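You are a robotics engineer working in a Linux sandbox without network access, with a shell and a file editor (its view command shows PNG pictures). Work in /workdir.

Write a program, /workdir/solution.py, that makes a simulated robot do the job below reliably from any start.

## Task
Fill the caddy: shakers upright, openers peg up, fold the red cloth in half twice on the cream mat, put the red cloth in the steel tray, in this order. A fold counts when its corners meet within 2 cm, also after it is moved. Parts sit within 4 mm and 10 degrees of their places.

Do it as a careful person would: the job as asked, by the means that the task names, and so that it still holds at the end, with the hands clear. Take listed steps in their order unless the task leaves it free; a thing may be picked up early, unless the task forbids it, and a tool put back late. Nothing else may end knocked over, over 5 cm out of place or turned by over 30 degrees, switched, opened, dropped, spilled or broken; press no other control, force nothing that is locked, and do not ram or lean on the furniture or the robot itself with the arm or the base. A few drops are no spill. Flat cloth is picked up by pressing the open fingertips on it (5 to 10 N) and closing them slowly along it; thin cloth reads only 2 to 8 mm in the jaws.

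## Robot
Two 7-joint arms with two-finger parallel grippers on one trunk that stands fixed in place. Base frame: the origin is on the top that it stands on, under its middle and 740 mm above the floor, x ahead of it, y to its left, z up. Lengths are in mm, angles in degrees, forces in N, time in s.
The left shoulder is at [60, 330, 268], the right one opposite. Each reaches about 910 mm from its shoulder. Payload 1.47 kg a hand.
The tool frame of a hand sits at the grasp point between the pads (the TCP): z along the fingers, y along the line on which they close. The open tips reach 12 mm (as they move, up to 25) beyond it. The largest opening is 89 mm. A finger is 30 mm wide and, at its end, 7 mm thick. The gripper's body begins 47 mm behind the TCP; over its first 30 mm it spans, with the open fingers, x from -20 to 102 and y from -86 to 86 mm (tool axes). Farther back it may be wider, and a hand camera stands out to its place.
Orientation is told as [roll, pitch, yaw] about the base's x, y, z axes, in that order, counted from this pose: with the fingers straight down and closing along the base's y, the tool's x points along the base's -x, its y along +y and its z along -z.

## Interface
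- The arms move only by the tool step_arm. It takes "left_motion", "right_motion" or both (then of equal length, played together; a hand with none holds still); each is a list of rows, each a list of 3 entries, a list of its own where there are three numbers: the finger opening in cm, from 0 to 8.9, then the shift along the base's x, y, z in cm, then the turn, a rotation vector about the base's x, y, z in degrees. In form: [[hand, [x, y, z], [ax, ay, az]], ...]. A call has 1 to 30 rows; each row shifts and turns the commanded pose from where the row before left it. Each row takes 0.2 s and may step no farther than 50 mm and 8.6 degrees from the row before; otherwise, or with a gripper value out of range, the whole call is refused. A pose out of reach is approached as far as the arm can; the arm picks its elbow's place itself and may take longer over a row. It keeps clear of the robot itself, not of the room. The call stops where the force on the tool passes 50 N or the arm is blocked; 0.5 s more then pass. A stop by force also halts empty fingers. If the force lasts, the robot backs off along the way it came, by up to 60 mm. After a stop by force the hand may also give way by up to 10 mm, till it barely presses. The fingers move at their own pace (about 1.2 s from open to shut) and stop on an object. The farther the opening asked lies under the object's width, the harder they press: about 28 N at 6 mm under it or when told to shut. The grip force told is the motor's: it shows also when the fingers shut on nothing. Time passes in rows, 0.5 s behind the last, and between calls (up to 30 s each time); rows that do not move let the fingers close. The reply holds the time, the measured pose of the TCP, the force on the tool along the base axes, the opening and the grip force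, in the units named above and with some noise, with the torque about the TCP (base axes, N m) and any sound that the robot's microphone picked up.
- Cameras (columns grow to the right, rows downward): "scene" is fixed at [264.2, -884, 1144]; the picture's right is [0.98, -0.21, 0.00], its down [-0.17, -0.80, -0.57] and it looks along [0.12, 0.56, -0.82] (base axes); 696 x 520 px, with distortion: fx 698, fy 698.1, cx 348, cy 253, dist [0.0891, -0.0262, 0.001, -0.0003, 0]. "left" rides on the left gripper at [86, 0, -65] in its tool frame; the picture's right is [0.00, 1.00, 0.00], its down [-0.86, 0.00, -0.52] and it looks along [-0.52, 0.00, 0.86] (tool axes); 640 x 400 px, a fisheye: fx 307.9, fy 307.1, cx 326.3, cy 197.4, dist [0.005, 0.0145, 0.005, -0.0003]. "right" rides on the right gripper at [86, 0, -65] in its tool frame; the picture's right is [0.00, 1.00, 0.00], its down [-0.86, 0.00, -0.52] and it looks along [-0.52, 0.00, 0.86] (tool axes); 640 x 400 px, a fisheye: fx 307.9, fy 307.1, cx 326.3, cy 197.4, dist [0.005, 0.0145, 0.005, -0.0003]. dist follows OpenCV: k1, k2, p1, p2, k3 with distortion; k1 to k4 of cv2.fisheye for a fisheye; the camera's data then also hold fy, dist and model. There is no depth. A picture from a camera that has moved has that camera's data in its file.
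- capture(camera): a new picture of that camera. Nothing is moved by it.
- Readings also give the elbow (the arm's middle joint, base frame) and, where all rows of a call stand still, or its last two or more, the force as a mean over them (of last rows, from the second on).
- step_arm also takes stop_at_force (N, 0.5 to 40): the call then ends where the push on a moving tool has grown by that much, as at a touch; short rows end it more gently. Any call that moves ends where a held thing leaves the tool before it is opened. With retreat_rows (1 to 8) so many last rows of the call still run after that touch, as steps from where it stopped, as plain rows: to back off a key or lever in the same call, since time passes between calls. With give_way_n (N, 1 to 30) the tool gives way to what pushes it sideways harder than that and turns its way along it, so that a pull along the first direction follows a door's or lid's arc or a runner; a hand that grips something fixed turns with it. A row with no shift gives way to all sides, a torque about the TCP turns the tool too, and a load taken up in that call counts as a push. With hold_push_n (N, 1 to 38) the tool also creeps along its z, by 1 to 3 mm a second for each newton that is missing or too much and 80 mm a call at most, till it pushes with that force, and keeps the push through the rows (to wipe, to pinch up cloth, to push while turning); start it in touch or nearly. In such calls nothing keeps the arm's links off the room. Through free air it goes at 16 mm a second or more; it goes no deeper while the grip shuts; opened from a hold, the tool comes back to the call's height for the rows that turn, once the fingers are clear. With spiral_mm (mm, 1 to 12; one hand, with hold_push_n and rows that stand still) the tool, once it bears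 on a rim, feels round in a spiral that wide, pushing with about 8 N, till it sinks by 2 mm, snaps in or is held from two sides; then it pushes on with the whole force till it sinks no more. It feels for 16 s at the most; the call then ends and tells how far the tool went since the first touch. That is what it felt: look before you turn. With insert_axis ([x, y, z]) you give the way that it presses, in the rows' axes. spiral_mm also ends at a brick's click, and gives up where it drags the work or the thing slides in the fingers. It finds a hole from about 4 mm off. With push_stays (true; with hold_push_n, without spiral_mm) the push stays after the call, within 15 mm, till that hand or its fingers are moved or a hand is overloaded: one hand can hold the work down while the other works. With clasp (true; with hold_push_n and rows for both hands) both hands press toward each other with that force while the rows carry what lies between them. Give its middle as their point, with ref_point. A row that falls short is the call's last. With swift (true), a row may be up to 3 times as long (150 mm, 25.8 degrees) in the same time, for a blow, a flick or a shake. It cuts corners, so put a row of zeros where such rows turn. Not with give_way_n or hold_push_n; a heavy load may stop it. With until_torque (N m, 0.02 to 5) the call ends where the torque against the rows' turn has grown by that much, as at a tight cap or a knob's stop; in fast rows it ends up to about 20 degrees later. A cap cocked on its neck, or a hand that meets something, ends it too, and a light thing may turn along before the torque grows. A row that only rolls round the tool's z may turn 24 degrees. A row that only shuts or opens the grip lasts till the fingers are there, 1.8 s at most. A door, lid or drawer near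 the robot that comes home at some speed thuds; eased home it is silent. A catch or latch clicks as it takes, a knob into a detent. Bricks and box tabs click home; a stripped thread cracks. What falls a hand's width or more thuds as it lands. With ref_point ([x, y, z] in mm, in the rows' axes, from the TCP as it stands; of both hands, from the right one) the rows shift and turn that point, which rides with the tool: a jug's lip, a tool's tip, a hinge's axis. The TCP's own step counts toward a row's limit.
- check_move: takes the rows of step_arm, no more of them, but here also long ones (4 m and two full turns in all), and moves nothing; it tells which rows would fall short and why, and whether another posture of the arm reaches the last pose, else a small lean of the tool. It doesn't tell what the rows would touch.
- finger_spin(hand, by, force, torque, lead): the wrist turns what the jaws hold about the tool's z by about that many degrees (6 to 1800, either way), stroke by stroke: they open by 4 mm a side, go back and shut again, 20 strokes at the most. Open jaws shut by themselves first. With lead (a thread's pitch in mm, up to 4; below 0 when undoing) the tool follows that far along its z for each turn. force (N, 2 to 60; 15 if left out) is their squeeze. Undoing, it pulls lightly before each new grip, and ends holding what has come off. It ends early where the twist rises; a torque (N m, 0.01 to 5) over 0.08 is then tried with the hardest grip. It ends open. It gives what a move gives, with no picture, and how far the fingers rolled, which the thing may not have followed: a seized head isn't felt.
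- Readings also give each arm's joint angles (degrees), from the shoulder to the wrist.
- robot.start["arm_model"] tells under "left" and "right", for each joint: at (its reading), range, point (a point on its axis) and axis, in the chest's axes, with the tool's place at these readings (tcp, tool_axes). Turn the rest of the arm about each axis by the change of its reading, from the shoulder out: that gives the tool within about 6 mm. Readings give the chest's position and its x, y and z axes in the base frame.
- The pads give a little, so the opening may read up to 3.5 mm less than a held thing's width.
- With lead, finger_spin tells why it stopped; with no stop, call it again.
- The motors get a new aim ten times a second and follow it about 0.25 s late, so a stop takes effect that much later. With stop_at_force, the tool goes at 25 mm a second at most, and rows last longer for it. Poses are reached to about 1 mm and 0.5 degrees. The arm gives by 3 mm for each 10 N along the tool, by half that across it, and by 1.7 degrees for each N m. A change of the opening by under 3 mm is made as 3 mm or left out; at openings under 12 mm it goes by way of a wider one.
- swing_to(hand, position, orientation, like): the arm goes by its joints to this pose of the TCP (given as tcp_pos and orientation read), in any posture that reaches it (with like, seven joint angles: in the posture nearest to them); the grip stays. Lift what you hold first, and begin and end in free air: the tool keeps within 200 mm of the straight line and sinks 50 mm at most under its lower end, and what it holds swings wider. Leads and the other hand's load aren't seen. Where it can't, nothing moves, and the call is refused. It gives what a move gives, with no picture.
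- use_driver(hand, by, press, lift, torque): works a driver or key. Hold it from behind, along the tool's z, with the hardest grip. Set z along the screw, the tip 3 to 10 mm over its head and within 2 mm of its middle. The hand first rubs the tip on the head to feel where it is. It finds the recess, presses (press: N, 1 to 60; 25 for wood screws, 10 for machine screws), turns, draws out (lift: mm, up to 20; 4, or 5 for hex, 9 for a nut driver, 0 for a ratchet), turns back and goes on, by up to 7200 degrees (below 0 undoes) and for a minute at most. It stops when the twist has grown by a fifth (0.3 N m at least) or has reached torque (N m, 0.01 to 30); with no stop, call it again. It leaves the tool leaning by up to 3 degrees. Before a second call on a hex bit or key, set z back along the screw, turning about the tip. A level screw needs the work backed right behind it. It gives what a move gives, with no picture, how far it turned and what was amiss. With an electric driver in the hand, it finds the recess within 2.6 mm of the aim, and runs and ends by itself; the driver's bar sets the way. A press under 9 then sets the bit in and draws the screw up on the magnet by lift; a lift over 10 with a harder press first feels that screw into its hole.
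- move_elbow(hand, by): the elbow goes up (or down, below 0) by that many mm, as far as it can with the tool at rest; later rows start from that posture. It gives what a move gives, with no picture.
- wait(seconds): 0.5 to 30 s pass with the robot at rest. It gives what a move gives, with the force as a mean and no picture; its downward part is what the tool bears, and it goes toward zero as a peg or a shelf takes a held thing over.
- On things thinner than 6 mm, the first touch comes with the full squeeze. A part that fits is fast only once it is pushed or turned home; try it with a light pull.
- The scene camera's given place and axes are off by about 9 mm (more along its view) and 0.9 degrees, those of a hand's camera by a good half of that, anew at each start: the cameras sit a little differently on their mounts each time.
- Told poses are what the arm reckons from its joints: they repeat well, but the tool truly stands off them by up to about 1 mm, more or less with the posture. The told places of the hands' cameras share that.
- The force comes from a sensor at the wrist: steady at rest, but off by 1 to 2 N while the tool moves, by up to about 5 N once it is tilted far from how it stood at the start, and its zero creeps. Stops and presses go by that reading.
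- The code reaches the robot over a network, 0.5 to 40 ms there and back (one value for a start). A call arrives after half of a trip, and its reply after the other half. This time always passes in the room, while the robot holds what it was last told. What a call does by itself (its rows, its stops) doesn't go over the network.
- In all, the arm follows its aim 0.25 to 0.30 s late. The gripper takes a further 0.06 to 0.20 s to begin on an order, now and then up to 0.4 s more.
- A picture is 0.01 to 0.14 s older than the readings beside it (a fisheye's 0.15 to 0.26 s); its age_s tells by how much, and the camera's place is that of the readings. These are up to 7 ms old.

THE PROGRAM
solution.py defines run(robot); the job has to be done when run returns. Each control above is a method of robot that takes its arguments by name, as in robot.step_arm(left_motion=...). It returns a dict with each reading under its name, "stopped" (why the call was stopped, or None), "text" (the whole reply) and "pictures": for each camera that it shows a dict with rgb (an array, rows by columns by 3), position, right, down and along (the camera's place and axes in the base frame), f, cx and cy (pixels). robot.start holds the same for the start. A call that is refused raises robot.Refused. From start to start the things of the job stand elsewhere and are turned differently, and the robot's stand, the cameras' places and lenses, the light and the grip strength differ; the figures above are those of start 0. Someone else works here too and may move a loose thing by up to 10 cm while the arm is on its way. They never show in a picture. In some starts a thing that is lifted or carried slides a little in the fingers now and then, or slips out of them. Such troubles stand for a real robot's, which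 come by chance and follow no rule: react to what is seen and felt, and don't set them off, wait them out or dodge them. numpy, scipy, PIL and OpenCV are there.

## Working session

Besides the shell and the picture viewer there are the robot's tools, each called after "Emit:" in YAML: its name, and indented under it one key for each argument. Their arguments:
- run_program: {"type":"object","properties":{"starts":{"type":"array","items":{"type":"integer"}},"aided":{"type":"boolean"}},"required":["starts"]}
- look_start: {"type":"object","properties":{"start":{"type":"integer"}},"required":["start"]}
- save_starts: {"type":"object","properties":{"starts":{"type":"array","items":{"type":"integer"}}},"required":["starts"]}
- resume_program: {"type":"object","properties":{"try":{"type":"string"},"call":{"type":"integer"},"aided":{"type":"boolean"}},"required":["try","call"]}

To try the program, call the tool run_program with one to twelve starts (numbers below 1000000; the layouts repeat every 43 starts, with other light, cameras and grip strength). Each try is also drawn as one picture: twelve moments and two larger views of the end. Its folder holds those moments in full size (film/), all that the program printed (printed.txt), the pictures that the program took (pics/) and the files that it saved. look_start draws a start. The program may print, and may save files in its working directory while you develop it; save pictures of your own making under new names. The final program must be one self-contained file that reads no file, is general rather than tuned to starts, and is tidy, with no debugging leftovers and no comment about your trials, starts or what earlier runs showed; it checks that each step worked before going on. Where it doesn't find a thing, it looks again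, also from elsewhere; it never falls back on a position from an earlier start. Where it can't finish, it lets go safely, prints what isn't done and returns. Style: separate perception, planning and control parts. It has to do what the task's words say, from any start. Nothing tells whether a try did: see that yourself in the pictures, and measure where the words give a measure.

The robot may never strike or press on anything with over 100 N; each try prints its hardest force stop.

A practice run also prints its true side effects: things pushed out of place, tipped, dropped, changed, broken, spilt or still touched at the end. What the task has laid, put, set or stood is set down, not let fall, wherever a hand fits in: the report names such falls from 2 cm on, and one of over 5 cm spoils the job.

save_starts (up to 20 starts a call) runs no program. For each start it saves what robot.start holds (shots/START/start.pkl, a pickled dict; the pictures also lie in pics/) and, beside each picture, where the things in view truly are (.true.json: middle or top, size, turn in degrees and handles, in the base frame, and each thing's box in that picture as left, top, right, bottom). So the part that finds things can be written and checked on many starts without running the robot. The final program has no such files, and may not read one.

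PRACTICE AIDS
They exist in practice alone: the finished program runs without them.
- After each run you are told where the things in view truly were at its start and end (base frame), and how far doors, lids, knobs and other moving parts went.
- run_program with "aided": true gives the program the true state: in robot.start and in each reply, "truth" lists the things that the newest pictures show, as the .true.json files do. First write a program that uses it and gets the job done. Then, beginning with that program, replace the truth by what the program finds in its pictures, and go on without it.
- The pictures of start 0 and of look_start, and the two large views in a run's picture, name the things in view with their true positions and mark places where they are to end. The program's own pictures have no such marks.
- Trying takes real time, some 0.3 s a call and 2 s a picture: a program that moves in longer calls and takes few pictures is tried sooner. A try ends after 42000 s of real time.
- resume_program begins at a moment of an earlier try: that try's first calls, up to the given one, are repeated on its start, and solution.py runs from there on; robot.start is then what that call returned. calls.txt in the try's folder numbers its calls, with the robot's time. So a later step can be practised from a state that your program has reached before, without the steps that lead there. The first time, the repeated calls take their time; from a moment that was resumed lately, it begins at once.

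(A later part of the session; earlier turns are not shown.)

```bash
cd /workdir; cat src/20_camera.py src/25_find.py
```

```text
# ---------------------------------------------------------------- perception: pictures

# log(R/G) and log(B/G) of each surface less those of the table, and how widely each varies.
COLOURS = {
    "table": ((0.00, 0.00), (0.05, 0.05)),
    "cream": ((0.24, 0.03), (0.05, 0.04)),
    "steel": ((0.22, 0.13), (0.05, 0.04)),
    "wood": ((0.47, -0.16), (0.06, 0.07)),
    "orange": ((0.55, -0.48), (0.08, 0.12)),
    "spice": ((0.92, -0.18), (0.16, 0.08)),
    "mint": ((-0.32, -0.50), (0.12, 0.16)),
    "cloth": ((0.90, 0.06), (0.28, 0.05)),
}


def log_colours(rgb):
    """Per pixel: log(R/G), log(B/G) and log(G)."""
    red, green, blue = cv2.split(np.log(cv2.GaussianBlur(rgb.astype(np.float32), (0, 0), 0.9) + 6))
    return np.dstack([red - green, blue - green, green])


def table_colour(shots):
    """The table's colour in this light: the median of the greenish pixels."""
    pixels = np.concatenate([log_colours(shot["rgb"]).reshape(-1, 3) for shot in shots])
    greenish = (pixels[:, 0] < -0.1) & (pixels[:, 1] < 0.05) & (pixels[:, 2] > 3.5)
    if greenish.mean() < 0.02:
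        raise Failure("the table is not in view")
    return np.median(pixels[greenish], axis=0)


class Picture:
    """A fisheye picture with its camera. `mount` corrects the told place of the camera:
    a shift in mm and a turn in degrees, both in the camera's axes."""

    def __init__(self, shot, mount, table):
        self.shot = shot
        self.table = table
        told = np.array([shot["right"], shot["down"], shot["along"]], float).T
        self.position = np.array(shot["position"], float) + told @ mount[:3]
        self.axes = told @ Rotation.from_rotvec(mount[3:], degrees=True).as_matrix()
        self.focus = np.array([shot["f"], shot["fy"]])
        self.middle = np.array([shot["cx"], shot["cy"]])

    @cached_property
    def brightness(self):
        grey = self.shot["rgb"].astype(np.float32).mean(axis=2)
        return np.log(cv2.GaussianBlur(grey, (0, 0), 0.7) + 6)

    @cached_property
    def shares(self):
        """For each surface, how surely each pixel shows it; NaN on the black fingers."""
        seen = log_colours(self.shot["rgb"]) - self.table
        odds = {name: (1 + (((seen[..., :2] - mean) / spread) ** 2).sum(axis=2) / 4) ** -4
                for name, (mean, spread) in COLOURS.items()}
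        total = sum(odds.values()) + 0.002
        black = (seen[..., 2] < -0.9) & (np.hypot(seen[..., 0] - 0.22, seen[..., 1] - 0.13) < 0.25)
        total[ndimage.binary_dilation(ndimage.binary_opening(black, iterations=4), iterations=3)] = np.nan
        return {name: value / total for name, value in odds.items()}

    def _distorted(self, angle):
        return angle * np.polyval([*self.shot["dist"][::-1], 1.0], angle ** 2)

    def project(self, points):
        seen = (points - self.position) @ self.axes
        aside = np.hypot(seen[..., 0], seen[..., 1]) + 1e-9
        scale = self._distorted(np.minimum(np.arctan2(aside, seen[..., 2]), 1.6)) / aside
        return seen[..., :2] * scale[..., None] * self.focus + self.middle

    def on_plane(self, pixels, z):
        """Where the rays through the pixels meet the level plane at height z."""
        flat = (pixels - self.middle) / self.focus
        radius = np.linalg.norm(flat, axis=-1, keepdims=True) + 1e-9
        angles = np.linspace(0.0, 1.6, 800)
        angle = np.interp(radius, self._distorted(angles), angles)
        rays = np.concatenate([flat / radius * np.sin(angle), np.cos(angle)], -1) @ self.axes.T
        return self.position + rays * (z - self.position[2]) / np.minimum(rays[..., 2:], -1e-3)

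    def sample(self, layer, points):
        """The values of a per-pixel layer where the points appear; NaN outside the picture."""
        pixels = self.project(points)
        return ndimage.map_coordinates(layer, [pixels[..., 1], pixels[..., 0]], order=1, cval=np.nan)

    def share(self, colours, points):
        return self.sample(sum(self.shares[colour] for colour in set(colours)), points)


def mean_share(pictures, colours, points):
    """How surely the points have one of the colours, over the pictures that show them."""
    shares = np.array([picture.share(colours, points) for picture in pictures])
    return (np.nansum(shares, axis=0) / np.maximum(np.isfinite(shares).sum(axis=0), 1)).astype(np.float32)


class Grid:
    """A level raster of points round a middle; its columns run along `angle`."""

    def __init__(self, middle, size, pitch, angle=0.0):
        self.steps = np.array([heading(angle), heading(angle + 90)]) * pitch
        self.shape = np.round(np.array(size) / pitch).astype(int) | 1
        self.origin = middle - (self.shape - 1) / 2 @ self.steps
        self.pitch = pitch
        self.points = self.place(np.stack(np.meshgrid(*map(np.arange, self.shape)), -1))

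    def place(self, cells):
        """The points at (column, row) cells."""
        return self.origin + np.asarray(cells) @ self.steps


def peak(scores):
    """The (column, row) of the highest score, to a fraction of a cell, and that score."""
    row, column = np.unravel_index(np.argmax(scores), scores.shape)
    cell = []
    for line, i in ((scores[row], column), (scores[:, column], row)):
        bend = line[i - 1] - 2 * line[i] + line[i + 1] if 0 < i < len(line) - 1 else 0.0
        cell.append(i + (line[i - 1] - line[i + 1]) / (2 * bend) if bend < 0 else i)
    return np.array(cell, float), float(scores[row, column])


def correlate(view, kernel):
    return cv2.filter2D(view, -1, kernel.astype(np.float32), borderType=cv2.BORDER_CONSTANT)


def kernel_axes(reach, pitch, angle):
    """Coordinates along and across a direction for the cells of a square kernel."""
    steps = np.arange(-int(reach / pitch), int(reach / pitch) + 1) * pitch
    x, y = np.meshgrid(steps, steps)
    cos, sin, _ = heading(angle)
    return x * cos + y * sin, y * cos - x * sin


def contrast_kernel(inside, margin, pitch):
    """Weights for: the mean within a shape less the mean in a band round it."""
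    band = ~inside & (ndimage.distance_transform_edt(~inside) * pitch <= margin)
    return inside / inside.sum() - band / band.sum()


def calibrate_mount(shots, table, cloth_middle):
    """The camera's mount error: the one that makes the cloth's checks agree in all pictures."""
    grid = Grid(level(cloth_middle, CLOTH_TOP), (500, 500), 1.0)
    mount, half = np.zeros(6), 20
    for reach in (18, 5):
        pictures = [Picture(shot, mount, table) for shot in shots]
        views = [np.nan_to_num(p.sample(p.brightness, grid.points)).astype(np.float32) for p in pictures]
        clear = [ndimage.minimum_filter(cloth_mask([p], grid), 35) for p in pictures]
        best = int(np.argmax([mask.sum() for mask in clear]))
        far = half + reach
        inner = np.pad(clear[best][far + 1:-far - 1, far + 1:-far - 1], far + 1).astype(np.uint8)
        marks = cv2.goodFeaturesToTrack(cv2.GaussianBlur(views[best], (0, 0), 2), 80, 0.1, 30,
                                        mask=inner, blockSize=21)
        if marks is None or len(marks) < 15:
            raise Failure("too little of the cloth's pattern is in view")
        pixels = np.full((len(shots), len(marks), 2), np.nan)
        for j, (x, y) in enumerate(marks[:, 0].astype(int)):
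            patch = views[best][y - half:y + half + 1, x - half:x + half + 1]
            for i, picture in enumerate(pictures):
                window = views[i][y - far:y + far + 1, x - far:x + far + 1]
                cell, score = peak(cv2.matchTemplate(window, patch, cv2.TM_CCOEFF_NORMED))
                if clear[i][y, x] and score > 0.8:
                    pixels[i, j] = picture.project(grid.place(cell - reach + (x, y)))

        def disagreement(trial):
            places = np.array([Picture(shot, trial, table).on_plane(seen, CLOTH_TOP)
                               for shot, seen in zip(shots, pixels)])
            scatter = np.nan_to_num(places - np.nanmean(places, axis=0))
            return np.r_[scatter.ravel(), trial / [10, 10, 10, 1, 1, 1]]

        mount = least_squares(disagreement, mount, loss="soft_l1", f_scale=0.5).x
    return mount


# ---------------------------------------------------------------- perception: things

WORK_MIDDLE = np.array([400.0, -150.0, 0.0])
WORK_SIZE = (1100.0, 1150.0)


def find_box(pictures, colours, size, z, margin):
    """The best place for a box of these colours and height z, and how well it fits (up to 1)."""
    grid = Grid(level(WORK_MIDDLE, z), WORK_SIZE, min(size[1] / 22, 5.0))
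    view = np.minimum(*(mean_share(pictures, colours, grid.points - UP * drop) for drop in (0, z)))
    found = []
    for angle in range(-90, 90, 3):
        along, across = kernel_axes(np.hypot(*size) / 2 + margin, grid.pitch, angle)
        inside = (abs(along) <= size[0] / 2) & (abs(across) <= size[1] / 2)
        cell, score = peak(correlate(view, contrast_kernel(inside, margin, grid.pitch)))
        found.append((score, Placed(grid.place(cell), angle)))
    score, box = max(found, key=lambda item: item[0])
    return box, score


def box_outline(size, spacing=5.0):
    """Points round a rectangle and the outward normals there, in the rectangle's own axes."""
    points, normals = [], []
    for normal in np.array([[1, 0], [-1, 0], [0, 1], [0, -1]]):
        side = abs(normal[::-1]) @ size / 2 - 4
        for offset in np.linspace(-side, side, int(2 * side / spacing)):
            points.append(normal * size / 2 + offset * normal[::-1])
            normals.append(normal)
    return np.array(points), np.array(normals, float)


def fit_edges(pictures, guess, points, normals, step_across, reaches):
    """Lays a level outline on the edges in the pictures; also tells the share that fits.

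    step_across(picture, profiles) gives a value along each outward profile; an edge is
    where that value falls most steeply.
    """
    thing = guess
    for reach in reaches:
        offsets = np.linspace(-reach - 1, reach + 1, int(8 * (reach + 1)) + 1)
        outward = Placed(np.zeros(3), thing.angle).at(*normals.T)
        profiles = thing.at(*points.T)[:, None] + offsets[:, None] * outward[:, None]
        edges, index, shown = [], [], 0
        for picture in pictures:
            values = step_across(picture, profiles)
            in_view = np.isfinite(values).all(axis=1)
            falls = np.nan_to_num(values[:, :-8] - values[:, 8:])
            steepest = falls.argmax(axis=1)
            sure = in_view & (falls.max(axis=1) > 0.06) & (steepest > 0) & (steepest < falls.shape[1] - 1)
            edges.append(profiles[sure, steepest[sure] + 4])
            index.append(np.flatnonzero(sure))
            shown += in_view.sum()
        edges, index = np.concatenate(edges), np.concatenate(index)
        if len(index) < 30:
            return guess, 0.0

        def placed(x):
            return Placed(level(x, guess.middle[2]), x[2])

        def misses(x):
            return ((placed(x).local(edges) - points[index]) * normals[index]).sum(axis=1)

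        fit = least_squares(misses, [*thing.middle[:2], thing.angle], loss="cauchy", f_scale=reach / 5)
        thing = placed(fit.x)
    return thing, float((abs(fit.fun) < reaches[-1] / 2).sum() / shown)


def find_sheet(pictures, colours, size, z):
    """The mat or the tray, or None."""
    box, score = find_box(pictures, colours, size, z, 20.0)
    if score < 0.45:
        return None
    return fit_edges(pictures, box, *box_outline(np.array(size)),
                     lambda picture, profiles: -picture.share(["table"], profiles), (10.0, 5.0))[0]


def hidden(eye, points, parts):
    """Which of the points lie behind the pieces of the parts that rise over the caddy, seen from `eye`."""
    rays = unit(points - eye)
    mask = np.zeros(points.shape[:-1], bool)
    for part in parts:
        for along in np.linspace(max(CADDY_TOP - part.foot[2], 0), part.kind.length, 6):
            middle = part.foot + part.axis * along - eye
            mask |= np.linalg.norm(np.cross(rays, middle), axis=-1) < part.kind.radius + 2
    return mask


def fit_caddy(pictures, guess, filled=(), held=()):
    """The caddy, laid on the rims of its empty holes and on its outline, and the share that fits."""
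    parts = [*held, *(seated(guess, hole) for hole in filled)]
    points, normals = [], []
    for hole, (_, along, radius) in enumerate(HOLES):
        if hole not in filled:
            round_about = ring(np.zeros(3), 1.0, int(20 + 2 * radius))[:, :2]
            points.append(round_about * radius + (along, 0))
            normals.append(-round_about)
    border, outward = box_outline(np.array(CADDY_SIZE), 4.0)
    rims = np.arange(sum(map(len, points)) + len(border)) < sum(map(len, points))

    def step_across(picture, profiles):
        bright = picture.sample(picture.brightness, profiles)
        side_seen = ((picture.position - profiles[:, 0]) * (profiles[:, -1] - profiles[:, 0])).sum(axis=1) > 0
        wood = picture.share(["wood"], profiles)
        values = np.where((rims | side_seen)[:, None], bright, wood)
        return np.where(hidden(picture.position, profiles, parts) | np.isnan(wood), np.nan, values)

    return fit_edges(pictures, guess, np.concatenate([*points, border]), np.concatenate([*normals, outward]),
                     step_across, (6.0, 3.0, 1.5))


def find_caddy(pictures, filled=(), held=()):
    """The caddy, or None. Its holes tell which way round it stands."""
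    box, score = find_box(pictures, ["wood"], CADDY_SIZE, CADDY_TOP, 12.0)
    if score < 0.25:
        return None
    fits = [fit_caddy(pictures, replace(box, angle=box.angle + turn), filled, held) for turn in (0, 180)]
    return max(fits, key=lambda fit: fit[1])[0]


def shaker_scores(pictures, kind, grid):
    """How much each place of the grid looks like an upright shaker of this kind (up to 1)."""
    cap = grid.points + UP * kind.length
    along, across = kernel_axes(kind.radius + 12, grid.pitch, 0)
    kernel = contrast_kernel(np.hypot(along, across) <= kind.radius, 9.0, grid.pitch)
    scores = correlate(mean_share(pictures, ["steel"], cap), kernel)
    body, views = 0.0, 0.0
    for picture, z in itertools.product(pictures, (6.0, 16.0, 26.0)):
        points = grid.points + UP * z
        ray = picture.position - points
        past_cap = np.hypot(ray[..., 0], ray[..., 1]) * (kind.body - z) / ray[..., 2] > kind.radius
        share = np.where(past_cap, picture.share([kind.colour], points), np.nan)
        body, views = body + np.nan_to_num(share), views + np.isfinite(share)
    body = ndimage.uniform_filter((body + 0.5) / (views + 1.0), 3)
    return np.sqrt(np.maximum(scores, 0) * body)


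def lying_scores(pictures, kind, grid):
    """How much each place of the grid looks like a lying part (up to 1), and at which angle."""
    points = grid.points + UP * kind.radius
    whole = mean_share(pictures, [kind.colour, kind.head_colour], points)
    body, head = (mean_share(pictures, [colour], points) for colour in (kind.colour, kind.head_colour))
    angles = np.arange(0, 360, 10)
    scores = []
    for angle in angles:
        along, across = kernel_axes(kind.length / 2 + kind.radius + 10, grid.pitch, angle)
        along = along + kind.length / 2
        on_body = (along >= 0) & (along <= kind.body) & (abs(across) <= kind.radius)
        on_head = (along > kind.body) & (along <= kind.length) & (abs(across) <= kind.head_radius)
        colours = correlate(body, on_body / on_body.sum()) * correlate(head, on_head / on_head.sum())
        shape = correlate(whole, contrast_kernel(on_body | on_head, 9.0, grid.pitch))
        scores.append(np.sqrt(np.maximum(shape, 0) * np.sqrt(np.maximum(colours, 0))))
    return np.max(scores, axis=0), angles[np.argmax(scores, axis=0)]


def find_parts(pictures, kind, middle=WORK_MIDDLE, size=WORK_SIZE):
    """Likely places of parts of this kind on the table, as (score, part), the best first."""
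    grid = Grid(level(middle, 0), size, 2.5)
    lying, angles = lying_scores(pictures, kind, grid)
    standing = shaker_scores(pictures, kind, grid) if kind is not OPENER else np.zeros_like(lying)
    scores = np.maximum(lying * 0.8 if kind is not OPENER else lying, standing)
    scores[ndimage.uniform_filter(mean_share(pictures, ["table", "cloth"], grid.points), 55) < 0.15] = 0
    found = []
    while len(found) < 4:
        cell, score = peak(scores)
        if score < 0.4:
            break
        column, row = np.round(cell).astype(int)
        place = grid.place(cell)
        if standing[row, column] >= scores[row, column]:
            found.append((score, Part(kind, place, UP)))
        else:
            axis = heading(angles[row, column])
            found.append((score, Part(kind, level(place, kind.radius) - axis * kind.length / 2, axis)))
        scores[np.linalg.norm(grid.points - place, axis=2) < 40] = 0
    return found


def fit_cap(picture, kind, top, reach=14.0):
    """The middle of a shaker's cap near `top`, from its nine holes, and how well they match."""
    spacing = 0.36 * kind.radius
    grid = Grid(top, (2 * reach + 4 * spacing,) * 2, 0.3)
    view = picture.sample(picture.brightness, grid.points)
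    if np.isnan(view).mean() > 0.3:
        return top, 0.0
    view = np.nan_to_num(view - np.nanmean(view)).astype(np.float32)
    view -= cv2.GaussianBlur(view, (0, 0), spacing * 0.6 / grid.pitch)
    near = np.linalg.norm(grid.points - top, axis=2) <= reach
    found = []
    for angle in range(0, 90, 5):
        along, across = kernel_axes(1.95 * spacing, grid.pitch, angle)
        disc = np.hypot(along, across) <= 1.95 * spacing
        holes = sum(np.exp(-((along - i * spacing) ** 2 + (across - j * spacing) ** 2) / 2.6)
                    for i, j in itertools.product((-1, 0, 1), repeat=2))
        kernel = disc * (holes[disc].mean() - holes)
        spread = correlate(view ** 2, disc) - correlate(view, disc) ** 2 / disc.sum()
        scores = correlate(view, kernel) / np.sqrt(np.maximum(spread, 1e-2) * (kernel ** 2).sum())
        found.append(peak(np.where(near, scores, -1.0)))
    cell, score = max(found, key=lambda item: item[1])
    return grid.place(cell), score


def fit_lying(picture, part):
    """A lying part measured from its silhouette, or None if that has not the part's size."""
    kind = part.kind
    grid = Grid(part.middle, (kind.length + 60, 2 * kind.radius + 50), 0.5, bearing(part.axis))
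    inside = mean_share([picture], [kind.colour, kind.head_colour], grid.points) > 0.45
    labels, count = ndimage.label(ndimage.binary_fill_holes(ndimage.binary_opening(inside, iterations=3)))
    if not count:
        return None
    near = np.linalg.norm(grid.points - part.middle, axis=2) < kind.radius + 12
    overlap = ndimage.sum(near, labels, range(1, count + 1))
    points = grid.points[labels == 1 + np.argmax(overlap)]
    middle = points.mean(axis=0)
    axis = np.linalg.svd(points - middle, full_matrices=False)[2][0]
    axis = axis * np.sign(axis @ part.axis)
    along, across = (points - middle) @ axis, (points - middle) @ np.cross(UP, axis)
    ends = np.percentile(along[abs(across) < 3], (0.5, 99.5))
    width = np.ptp(np.percentile(across, (1, 99)))
    if not (-6 < np.ptp(ends) - kind.length < 6 + kind.radius and 0.8 < width / (2 * kind.radius) < 1.45):
        return None
    return Part(kind, middle + axis * (ends.mean() - kind.length / 2), axis)


def measure_part(picture, part):
    """A part measured from close by, or None if it is not there."""
    if not part.upright:
        return fit_lying(picture, part)
    top, score = fit_cap(picture, part.kind, part.foot + UP * CAP_HOLES_HEIGHT)
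    return replace(part, foot=level(top, part.foot[2])) if score > 0.6 else None


def filled_holes(picture, caddy):
    """The holes in which a picture from above shows their parts."""
    filled = set()
    for hole in range(len(HOLES)):
        part = seated(caddy, hole)
        top = ring(part.foot + UP * part.kind.length, 0.65 * part.kind.head_radius, 16)
        if mean_share([picture], [part.kind.head_colour], top).mean() > 0.5:
            filled.add(hole)
    return frozenset(filled)


def cloth_mask(pictures, grid):
    """The cells of a grid that the cloth covers, its white stripes included."""
    red = (mean_share(pictures, ["cloth"], grid.points) > 0.5).astype(np.uint8)
    red = cv2.morphologyEx(red, cv2.MORPH_OPEN, np.ones((int(4 / grid.pitch) | 1,) * 2, np.uint8))
    bridge = cv2.getStructuringElement(cv2.MORPH_ELLIPSE, (int(30 / grid.pitch) | 1,) * 2)
    labels, count = ndimage.label(cv2.morphologyEx(red, cv2.MORPH_CLOSE, bridge))
    if not count:
        return np.zeros_like(red, bool)
    return ndimage.binary_fill_holes(labels == 1 + np.argmax(np.bincount(labels.ravel())[1:]))


def find_wall(pictures, mat):
    """The table's end behind the mat, where the wall stands; its angle points into the wall."""
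    angle = mat.angle if heading(mat.angle) @ mat.middle > 0 else mat.angle + 180
    ahead = Placed(level(mat.middle, 0), angle)
    distances = np.arange(MAT_SIZE[0] / 2 + 20, 900, 4.0)
    lanes = ahead.at(*np.meshgrid(distances, np.linspace(-100, 100, 9)))
    green = np.median(mean_share(pictures, ["table"], lanes), axis=0) > 0.4
    return Placed(ahead.at(distances[np.argmax(np.cumsum(green - 0.5))]), angle)
```

```bash
cd /workdir; cat src/30_arm.py src/35_plan.py
```

```text
# ---------------------------------------------------------------- planning: the arm and the room

CAMERA = np.array([86.0, 0.0, -65.0])       # in the tool frame
CAMERA_AXES = np.array([[0.0, 1, 0], [-0.86, 0, -0.52], [-0.52, 0, 0.86]]).T   # right, down, along
CAMERA_LEAN = 31.0                          # the tilt at which the camera looks straight down
WRIST = np.array([0.0, 0.0, -247.0])
FINGER_HALF_WIDTH = 15.0
WIDEST = 89.0                               # opening of the fingers
BASE_RADIUS = 66.0
MAST_RADIUS = 50.0                          # the robot's post, at the base's origin


def tip_reach(opening):
    """How far the fingertips reach beyond the TCP."""
    return 25.0 - 13.0 * (opening / WIDEST) ** 2.4


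def hand_balls(opening):
    """Balls (x, y, z, radius) in the tool frame that cover the hand and the wrist."""
    tip, half = tip_reach(opening), opening / 2
    balls = [(0, 0, z, 48) for z in (-150, -200, -247)] + [(58, 0, -105, 14)]
    for side in (-1, 1):
        balls += [(x, side * (half + 4), tip - back, 4) for x in (-11, 0, 11) for back in (4, 14, 24)]
        balls += [(x, side * (half + 8), tip - back, 9) for x in (-7, 7) for back in (35, 48)]
        balls += [(x, side * (half + 21), tip - 66, 13) for x in (-5, 5)]
        balls += [(0, side * (half + 24), -66, 20), (0, side * 20, -68, 27), (0, side * 20, -110, 34),
                  (-45, side * 10, -98, 24), (86, side * 10, -74, 22)]
    return np.array(balls, float)


def part_balls(part):
    """Balls (x, y, z, radius) that stand for a part."""
    kind = part.kind
    aside = heading(bearing(part.axis) + 90)
    rim = ring(np.zeros(3), kind.radius - 4, 8) @ np.array([aside, np.cross(part.axis, aside), part.axis])
    return np.array([[*(part.foot + part.axis * along + point), 4.0]
                     for along in np.linspace(4, kind.length - 4, 4) for point in rim])


class Arm:
    """The kinematics of one arm. Joint angles may come in batches, one posture a row."""

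    def __init__(self, start, side):
        model, chest = start["arm_model"][side], np.array(start["chest position"])
        self.zero = np.array(model["at"])
        self.limits = np.array(model["range"])
        self.points = np.array(model["point"]) + chest
        self.axes = unit(np.array(model["axis"]))
        self.tcp = np.array(model["tcp"]) + chest
        self.tool = np.array(model["tool_axes"]).T
        self.shoulder = self.points[0]
        self.sense = np.sign(self.axes[0, 2])

    def frames(self, joints):
        """The joints' points and axes, the TCP and the tool's axes."""
        turn, shift = np.tile(np.eye(3), (len(joints), 1, 1)), np.zeros((len(joints), 3))
        points, axes = [], []
        for point, axis, angle in zip(self.points, self.axes, np.radians(joints - self.zero).T):
            points.append(turn @ point + shift)
            axes.append(turn @ axis)
            turn = turn @ Rotation.from_rotvec(angle[:, None] * axis).as_matrix()
            shift = points[-1] - turn @ point
        return np.stack(points, 1), np.stack(axes, 1), turn @ self.tcp + shift, turn @ self.tool

    def _solve(self, joints, poses, free, rounds):
        """The least change of the free joints that reaches the poses, and whether it does."""
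        goals, goal_axes = np.array([p.point for p in poses]), np.array([p.axes for p in poses])
        for _ in range(rounds):
            points, axes, tcp, tool = self.frames(joints)
            slopes = np.concatenate([np.cross(axes, tcp[:, None] - points) / 1000, axes], axis=2) * free[:, None]
            turn = Rotation.from_matrix(goal_axes @ tool.transpose(0, 2, 1)).as_rotvec()
            error = np.concatenate([(goals - tcp) / 1000, turn], axis=1)
            pull = np.linalg.solve(slopes.transpose(0, 2, 1) @ slopes + 1e-5 * np.eye(6), error[..., None])
            step = np.degrees(slopes @ pull)[..., 0]
            joints = joints + step * np.minimum(1, 20 / (abs(step).max(axis=1, keepdims=True) + 1e-9))
        return joints, np.linalg.norm(error, axis=1) < 2e-3

    def slack(self, joints):
        """How far the postures are from the nearest joint limit."""
        return np.minimum(joints - self.limits[:, 0], self.limits[:, 1] - joints).min(axis=-1)

    def azimuth(self, pose):
        return bearing(pose.to_base(WRIST) - self.shoulder)

    def wound(self, pose, joints):
        """The pose with its yaw counted in whole turns as the wrist stands in that posture."""
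        expected = self.azimuth(pose) + 180 - self.sense * joints[6]
        return replace(pose, yaw=expected + wrap(pose.yaw - expected))

    def postures(self, poses, swing=0.0):
        """The elbow-up postures for the poses and their slack, which is -1 out of reach.
        `swing` is the angle of the third joint, which leans the elbow aside."""
        seeds = np.array([[self.sense * self.azimuth(p) - swing, -15, swing, 135, 0, 60,
                           self.sense * wrap(180 + self.azimuth(p) - p.yaw)] for p in poses])
        joints, reached = self._solve(seeds, poses, np.array([1.0, 1, 0, 1, 1, 1, 1]), 30)
        joints[:, 6] = wrap(joints[:, 6])
        return joints, np.where(reached, self.slack(joints), -1.0)

    def follow(self, joints, poses):
        """The postures that the arm takes along closely spaced poses, as far as it gets."""
        path = []
        for pose in poses:
            (joints,), (reached,) = self._solve(joints[None], [pose], np.ones(7), 4)
            if not reached or self.slack(joints) < 2:
                break
            path.append(joints)

    def arc(self, start, goal, step=40.0):
        """Closely spaced poses from start to goal on which the wrist goes round the shoulder."""
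        spokes = [level(pose.to_base(WRIST) - self.shoulder, 0) for pose in (start, goal)]
        radii, angles = np.linalg.norm(spokes, axis=1), [bearing(spoke) for spoke in spokes]

        def at(share):
            pose = start.towards(goal, share)
            spoke = heading(np.interp(share, (0, 1), angles)) * np.interp(share, (0, 1), radii)
            return pose.carrying(WRIST, self.shoulder + spoke).at_height(pose.point[2])

        length = np.linalg.norm(np.diff([at(share).point for share in np.linspace(0, 1, 9)], axis=0), axis=1).sum()
        return [at(share) for share in np.linspace(0, 1, 1 + row_count(start, goal, length / step))[1:]]

    def link_balls(self, joints):
        """Balls along the upper arm and the forearm, for each posture."""
        points = self.frames(joints)[0]
        chain = [points[:, a] + share * (points[:, b] - points[:, a])
                 for a, b in ((1, 2), (3, 5)) for share in (0.0, 0.25, 0.5, 0.75, 1.0)]
        radii = np.tile([62.0, 55, 50, 50, 55, 55, 50, 45, 45, 48], (len(joints), 1))
        return np.dstack([np.stack(chain, 1), radii])


def row_count(start, goal, least=1.0, turn=8.0):
    """How many rows the turn from start to goal takes, or `least` if that is more."""
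    angle = np.hypot(goal.tilt - start.tilt, abs(goal.yaw - start.yaw) + abs(goal.roll - start.roll))
    return int(np.ceil(max(least, angle / turn, 1.0)))


def straight(start, goal, step=40.0):
    count = row_count(start, goal, np.linalg.norm(goal.point - start.point) / step)
    return [start.towards(goal, k / count) for k in range(1, count + 1)]


def outside(*excesses):
    """The distance from a solid, given how far points lie beyond each of its pairs of faces."""
    excesses = np.array(np.broadcast_arrays(*excesses))
    return np.linalg.norm(np.maximum(excesses, 0), axis=0) + np.minimum(excesses.max(axis=0), 0)


@dataclass
class Room:
    """What is known of the table. `filled` holds the numbers of the caddy's filled holes."""
    mat: Placed = None
    wall: Placed = None
    tray: Placed = None
    caddy: Placed = None
    loose: tuple = ()
    filled: frozenset = frozenset()

    @property
    def seated(self):
        return [seated(self.caddy, hole) for hole in self.filled]

    def without(self, part):
        return replace(self, loose=tuple(other for other in self.loose if other is not part))

    def rested(self, part):
        """A part found on the table's level, raised onto the mat if it lies there."""
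        on_mat = (abs(self.mat.local(part.middle)) < np.array(MAT_SIZE) / 2).all()
        return replace(part, foot=part.foot + UP * MAT_TOP * on_mat)

    def may_lie(self, part):
        """Whether a loose part can be there: the tray's rim and the caddy mimic parts."""
        return all((abs(box.local(part.middle)) > np.array(size) / 2 + 6).any()
                   for box, size in ((self.tray, TRAY_SIZE), (self.caddy, CADDY_SIZE)))

    def bare(self, part):
        """Whether a part would rest on the bare table there, with room round it."""
        balls = part_balls(part)
        off_mat = (abs(self.mat.local(balls[:, :3])) > np.array(MAT_SIZE) / 2 + 8).any(axis=1).all()
        return off_mat and self.gaps(balls * (1, 1, 0, 1) + (0, 0, 10, 0), steep=10.0) > 20

    def gaps(self, balls, steep=1.0):
        """The least distance of each set of balls from the things in the room. Heights over the
        table, the mat and the caddy count `steep` times, for the fingers may come close to these."""
        points, radii = balls[..., :3], balls[..., 3]

        def over(top):
            return (points[..., 2] - radii - top) * steep + radii

        gaps = [over(0.0), np.hypot(points[..., 0], points[..., 1]) - MAST_RADIUS]
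        if self.wall is not None:
            gaps.append(-self.wall.local(points)[..., 0] - 20)
        for box, size, height in ((self.mat, MAT_SIZE, over(MAT_TOP)), (self.caddy, CADDY_SIZE, over(CADDY_TOP)),
                                  (self.tray, TRAY_SIZE, points[..., 2] - TRAY_RIM)):
            if box is not None:
                beyond = abs(box.local(points)) - np.array(size) / 2
                gaps.append(outside(beyond[..., 0], beyond[..., 1], height))
        for part in (*self.loose, *self.seated):
            along = (points - part.middle) @ part.axis
            aside = np.linalg.norm(points - part.middle - along[..., None] * part.axis, axis=-1)
            gaps.append(outside(abs(along) - part.kind.length / 2, aside - part.kind.radius))
        return (np.min(gaps, axis=0) - radii).min(axis=-1)


def placed_balls(poses, balls):
    """Balls of the tool frame in the base frame, one set a pose."""
    return np.array([np.c_[pose.to_base(balls[:, :3]), balls[:, 3]] for pose in poses])


def clearances(arm, room, poses, joints, opening):
    """For each pose: how clear the hand and the arm are of the room and of the robot itself."""
    hand, links = placed_balls(poses, hand_balls(opening)), arm.link_balls(joints)
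    spoke = hand[..., :3] - arm.shoulder
    base = outside(np.hypot(spoke[..., 0], spoke[..., 1]) - BASE_RADIUS, spoke[..., 2]) - hand[..., 3]
    upper = links[:, None, :5] - hand[:, :, None] * (1, 1, 1, -1)
    own = np.minimum(base.min(axis=1), (np.linalg.norm(upper[..., :3], axis=-1) - upper[..., 3]).min(axis=(1, 2)))
    return np.min([room.gaps(hand, steep=6.0), room.gaps(links[:, 2:]), own], axis=0)


# ---------------------------------------------------------------- planning: ways, looks and parts

HOVER = 165.0            # height of the TCP from which a part is measured and approached
ENTRY = 12.0             # height of a carried part's foot over the caddy before it goes in
SWINGS = (0.0, 25.0, -25.0)


def ranked(arm, room, poses, opening, costs, least_gap=1.0, swing=0.0):
    """The usable poses as (cost, pose, joints), with tight places and strained postures last."""
    joints, slack = arm.postures(poses, swing)
    gaps = clearances(arm, room, poses, joints, opening)
    strain = np.maximum(25 - slack, 0) / 8 + np.maximum(20 - abs(joints[:, 5]), 0) / 5 + abs(swing) / 25
    costs = np.array(costs) + strain + abs(joints[:, 4]) / 60 + abs(joints[:, 6]) / 200 + np.maximum(16 - gaps, 0) / 3
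    return [(costs[i], arm.wound(poses[i], joints[i]), joints[i]) for i in np.argsort(costs)
            if slack[i] > 4 and gaps[i] >= least_gap]


def passable(arm, room, joints, way, opening, least_gap=1.0):
    """The posture at the end of a way that the arm can follow without touching anything, or None."""
    path = arm.follow(joints, way)
    if len(path) == len(way) and clearances(arm, room, way, path, opening).min() >= least_gap:
        return path[-1]
    return None


def plan_travel(arm, room, start, joints, goal, opening):
    """A way through the free air to a pose: up, round the shoulder and down. None if there is none."""
    for rise in (0, 60, 130):
        ends = [pose.at_height(max(pose.point[2], HOVER + rise)) for pose in (start, goal)]
        way = straight(start, ends[0]) + arm.arc(*ends) + straight(ends[1], goal)
        postures, slack = arm.postures(way)
        if passable(arm, room, joints, way, opening) is not None or (
                slack.min() > 2 and abs(np.diff(postures, axis=0)).max() < 60
                and clearances(arm, room, way, postures, opening).min() >= 1.0):
            return way
    return None


def plan_looks(arm, room, target, distance, slant=0.0, yaws=range(0, 360, 15)):
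    """Poses from which the camera sees the target, best at `slant` degrees from straight above."""
    poses, costs = [], []
    for yaw, lean in itertools.product(yaws, (0, 15, 30, 45)):
        place = target + distance * (np.cos(np.radians(lean)) * UP - np.sin(np.radians(lean)) * heading(yaw))
        for aim in (0, 15):
            pose = Pose(place, yaw, CAMERA_LEAN - lean - aim).carrying(CAMERA, place)
            if pose.point[2] >= HOVER - 25:
                poses.append(pose)
                costs.append(abs(lean - slant) / 12 + aim / 40)
    return [choice[1:] for choice in ranked(arm, room, poses, WIDEST, costs, 15.0)] if poses else []


@dataclass(frozen=True)
class Transfer:
    """How a part gets to its goal. `joints` is the posture over the grip."""
    grip: Pose
    joints: np.ndarray
    opening: float
    seat: Pose           # with the part at its goal


def grip_on(part, yaw, tilt):
    """The pose that grips an upright part by its upper half, or a lying one near its head."""
    kind, reach = part.kind, tip_reach(2 * part.kind.radius)
    pose = Pose(part.foot, yaw, tilt)
    if part.upright:
        return pose.carrying(UP * (reach - 13), part.foot + UP * (kind.length - 21))
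    # The fingers' lowest corner ends under the part's axis, and the corner nearest to its foot
    # far enough from the foot to stay above the caddy.
    corners = np.array([[x, 0.0, reach] for x in (-FINGER_HALF_WIDTH, FINGER_HALF_WIDTH)]) @ pose.axes.T
    along = CADDY_TOP - CADDY_FLOOR + 1.5 - (corners @ part.axis).min()
    return pose.moved(part.axis * along - UP * (min(kind.radius - 2, 12.0) + corners[:, 2].min()))


def grip_choices(part, goal):
    """Ways to hold a part, as (cost, tilt and yaws at the grip, tilt and yaws at the goal)."""
    any_yaw, angle = np.arange(0, 360, 10), bearing(part.axis)
    if part.upright:
        return [(abs(tilt) / 12, tilt, any_yaw, tilt, any_yaw) for tilt in (0, -12, -22, -32, 15)]
    if goal.upright:
        return ([(abs(tilt + 25) / 10, tilt, [angle + 180], tilt + 90, any_yaw) for tilt in (-15, -20, -25, -30)]
                + [(3.0, tilt, [angle], tilt - 90, any_yaw) for tilt in (55, 62)])
    return [(abs(tilt) / 12, tilt, [angle + turn], tilt, [bearing(goal.axis) + turn])
            for tilt in (0, -20, 20) for turn in (0, 180)]


def plan_carry(arm, room, load, start, joints, goal):
    """The lowest clear way on which the hand brings its load to a pose, and the posture there; or None."""
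    for rise in (0, 20, 45, 75, 110):
        ends = [pose.at_height(max(start.point[2], goal.point[2]) + rise) for pose in (start, goal)]
        across = arm.arc(*ends)
        if room.gaps(placed_balls([ends[0], *across], part_balls(load))).min() >= ENTRY - 3:
            way = straight(start, ends[0], 25.0) + across + straight(ends[1], goal, 25.0)
            path = arm.follow(joints, way)
            if len(path) < len(way):
                break
            if clearances(arm, room, way, path, 2 * load.kind.radius).min() >= 1.0:
                return way, path[-1]
    return None


def entry_of(seat):
    return seat.moved(UP * (CADDY_TOP - CADDY_FLOOR + ENTRY))


def sightings(arm, room, load, seat):
    """Poses near a seat from which the camera sees the load's hole past the load, the best first."""
    rim = ring(level(seat.to_base(load.foot), CADDY_TOP), load.kind.radius + 5, 8)
    poses, costs = [], []
    for shift in itertools.product(np.arange(-120.0, 121.0, 20.0), repeat=2):
        pose = seat.moved([*shift, load.kind.length + ENTRY + 6])
        eye = pose.to_base(CAMERA)
        right, down, along = ((rim - eye) @ pose.axes @ CAMERA_AXES).T
        if (abs(right) < 0.8 * along).all() and (abs(down / along + 0.2) < 0.4).all() and not hidden(
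                eye, rim, [load.carried_by(pose), *room.seated]).any():
            poses.append(pose)
            costs.append(np.linalg.norm((rim.mean(axis=0) - eye)[:2]) / 20 + np.hypot(*shift) / 80)
    found = [choice for swing in SWINGS if poses
             for choice in ranked(arm, room, poses, 2 * load.kind.radius, costs, swing=swing)[:2]]
    return [pose for _, pose, _ in sorted(found, key=lambda choice: choice[0]) if abs(pose.yaw - seat.yaw) < 1]


def plan_sighting(arm, room, load, start, joints, seat):
    """The way to a sighting from which the hand gets on to the seat, or None."""
    for pose in sightings(arm, room, load, seat)[:3]:
        there = plan_carry(arm, room, load, start, joints, pose)
        if there is not None and plan_lowering(arm, room, load, pose, there[1], seat) is not None:
            return there[0]
    return None


def plan_lowering(arm, room, load, start, joints, seat):
    """The way to just over a seat to which the hand can then go straight down, or None."""
    way, posture = plan_carry(arm, room, load, start, joints, entry_of(seat)) or (None, None)
    if way is None or passable(arm, room, posture, straight(way[-1], seat), 2 * load.kind.radius) is None:
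        return None
    return way


def plan_seats(arm, room, goal, foot, tilt, yaws):
    """Poses, as (cost, pose), that hold a part at its goal; `foot` is its foot in the tool frame."""
    turn = room.caddy.angle if goal.upright else 0.0
    seats = [Pose(goal.foot, yaw + turn, tilt).carrying(foot, goal.foot) for yaw in yaws]
    found = {}
    for swing in SWINGS:
        for cost, seat, _ in ranked(arm, room, seats, 2 * goal.kind.radius + 10, [0] * len(seats), swing=swing):
            found.setdefault(round(seat.yaw), (cost, seat))
    return sorted(found.values(), key=lambda choice: choice[0])[:10]


def plan_transfer(arm, room, part, goal):
    """The best way to bring a part to a goal in the caddy or on the table, or None."""
    others = room.without(part)
    plan_way = plan_sighting if goal.in_caddy else plan_lowering
    opening = 2 * part.kind.radius + (24 if part.upright else 10)
    pairs = []
    for cost, tilt, yaws, seat_tilt, seat_yaws in grip_choices(part, goal):
        grips = [grip_on(part, yaw, tilt) for yaw in yaws]
        starts = ranked(arm, others, grips, opening, [cost] * len(grips))[:10]
        ends = plan_seats(arm, others, goal, grips[0].to_tool(part.foot), seat_tilt, seat_yaws) if starts else []
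        pairs += [(a + b + abs(grip.yaw - seat.yaw) / 150, grip, seat)
                  for (a, grip, _), (b, seat) in itertools.product(starts, ends)]
    for (_, grip, seat), swing in itertools.product(sorted(pairs, key=lambda pair: pair[0])[:30], SWINGS):
        hover = grip.at_height(HOVER)
        (joints,), (slack,) = arm.postures([hover], swing)
        if slack > 4 and abs(arm.wound(hover, joints).yaw - hover.yaw) < 1:
            lowered = passable(arm, others, joints, [hover, *straight(hover, grip, 25.0)], opening)
            if lowered is not None and plan_way(arm, others, part.held_in(grip), grip, lowered, seat) is not None:
                return Transfer(grip, joints, opening, seat)
    return None


def plan_shunt(arm, room, part, goal):
    """A way to move an awkward part to a free place from which it can reach its goal, or None."""
    others = room.without(part)
    places = Grid(room.caddy.at(0), (500, 500), 40.0, room.caddy.angle).points.reshape(-1, 3)
    for place in sorted(places, key=lambda place: np.linalg.norm(place - part.middle)):
        away = heading(bearing(place - arm.shoulder))
        moved = (Part(part.kind, level(place, 0), UP) if part.upright else
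                 Part(part.kind, level(place, part.kind.radius) - away * part.kind.length / 2, away))
        if (room.caddy.local(place)[1] * room.caddy.local(room.mat.middle)[1] > 0 and others.bare(moved)
                and plan_transfer(arm, others, moved, goal) is not None):
            transfer = plan_transfer(arm, room, part, moved)
            if transfer is not None:
                return moved, transfer
    return None
```

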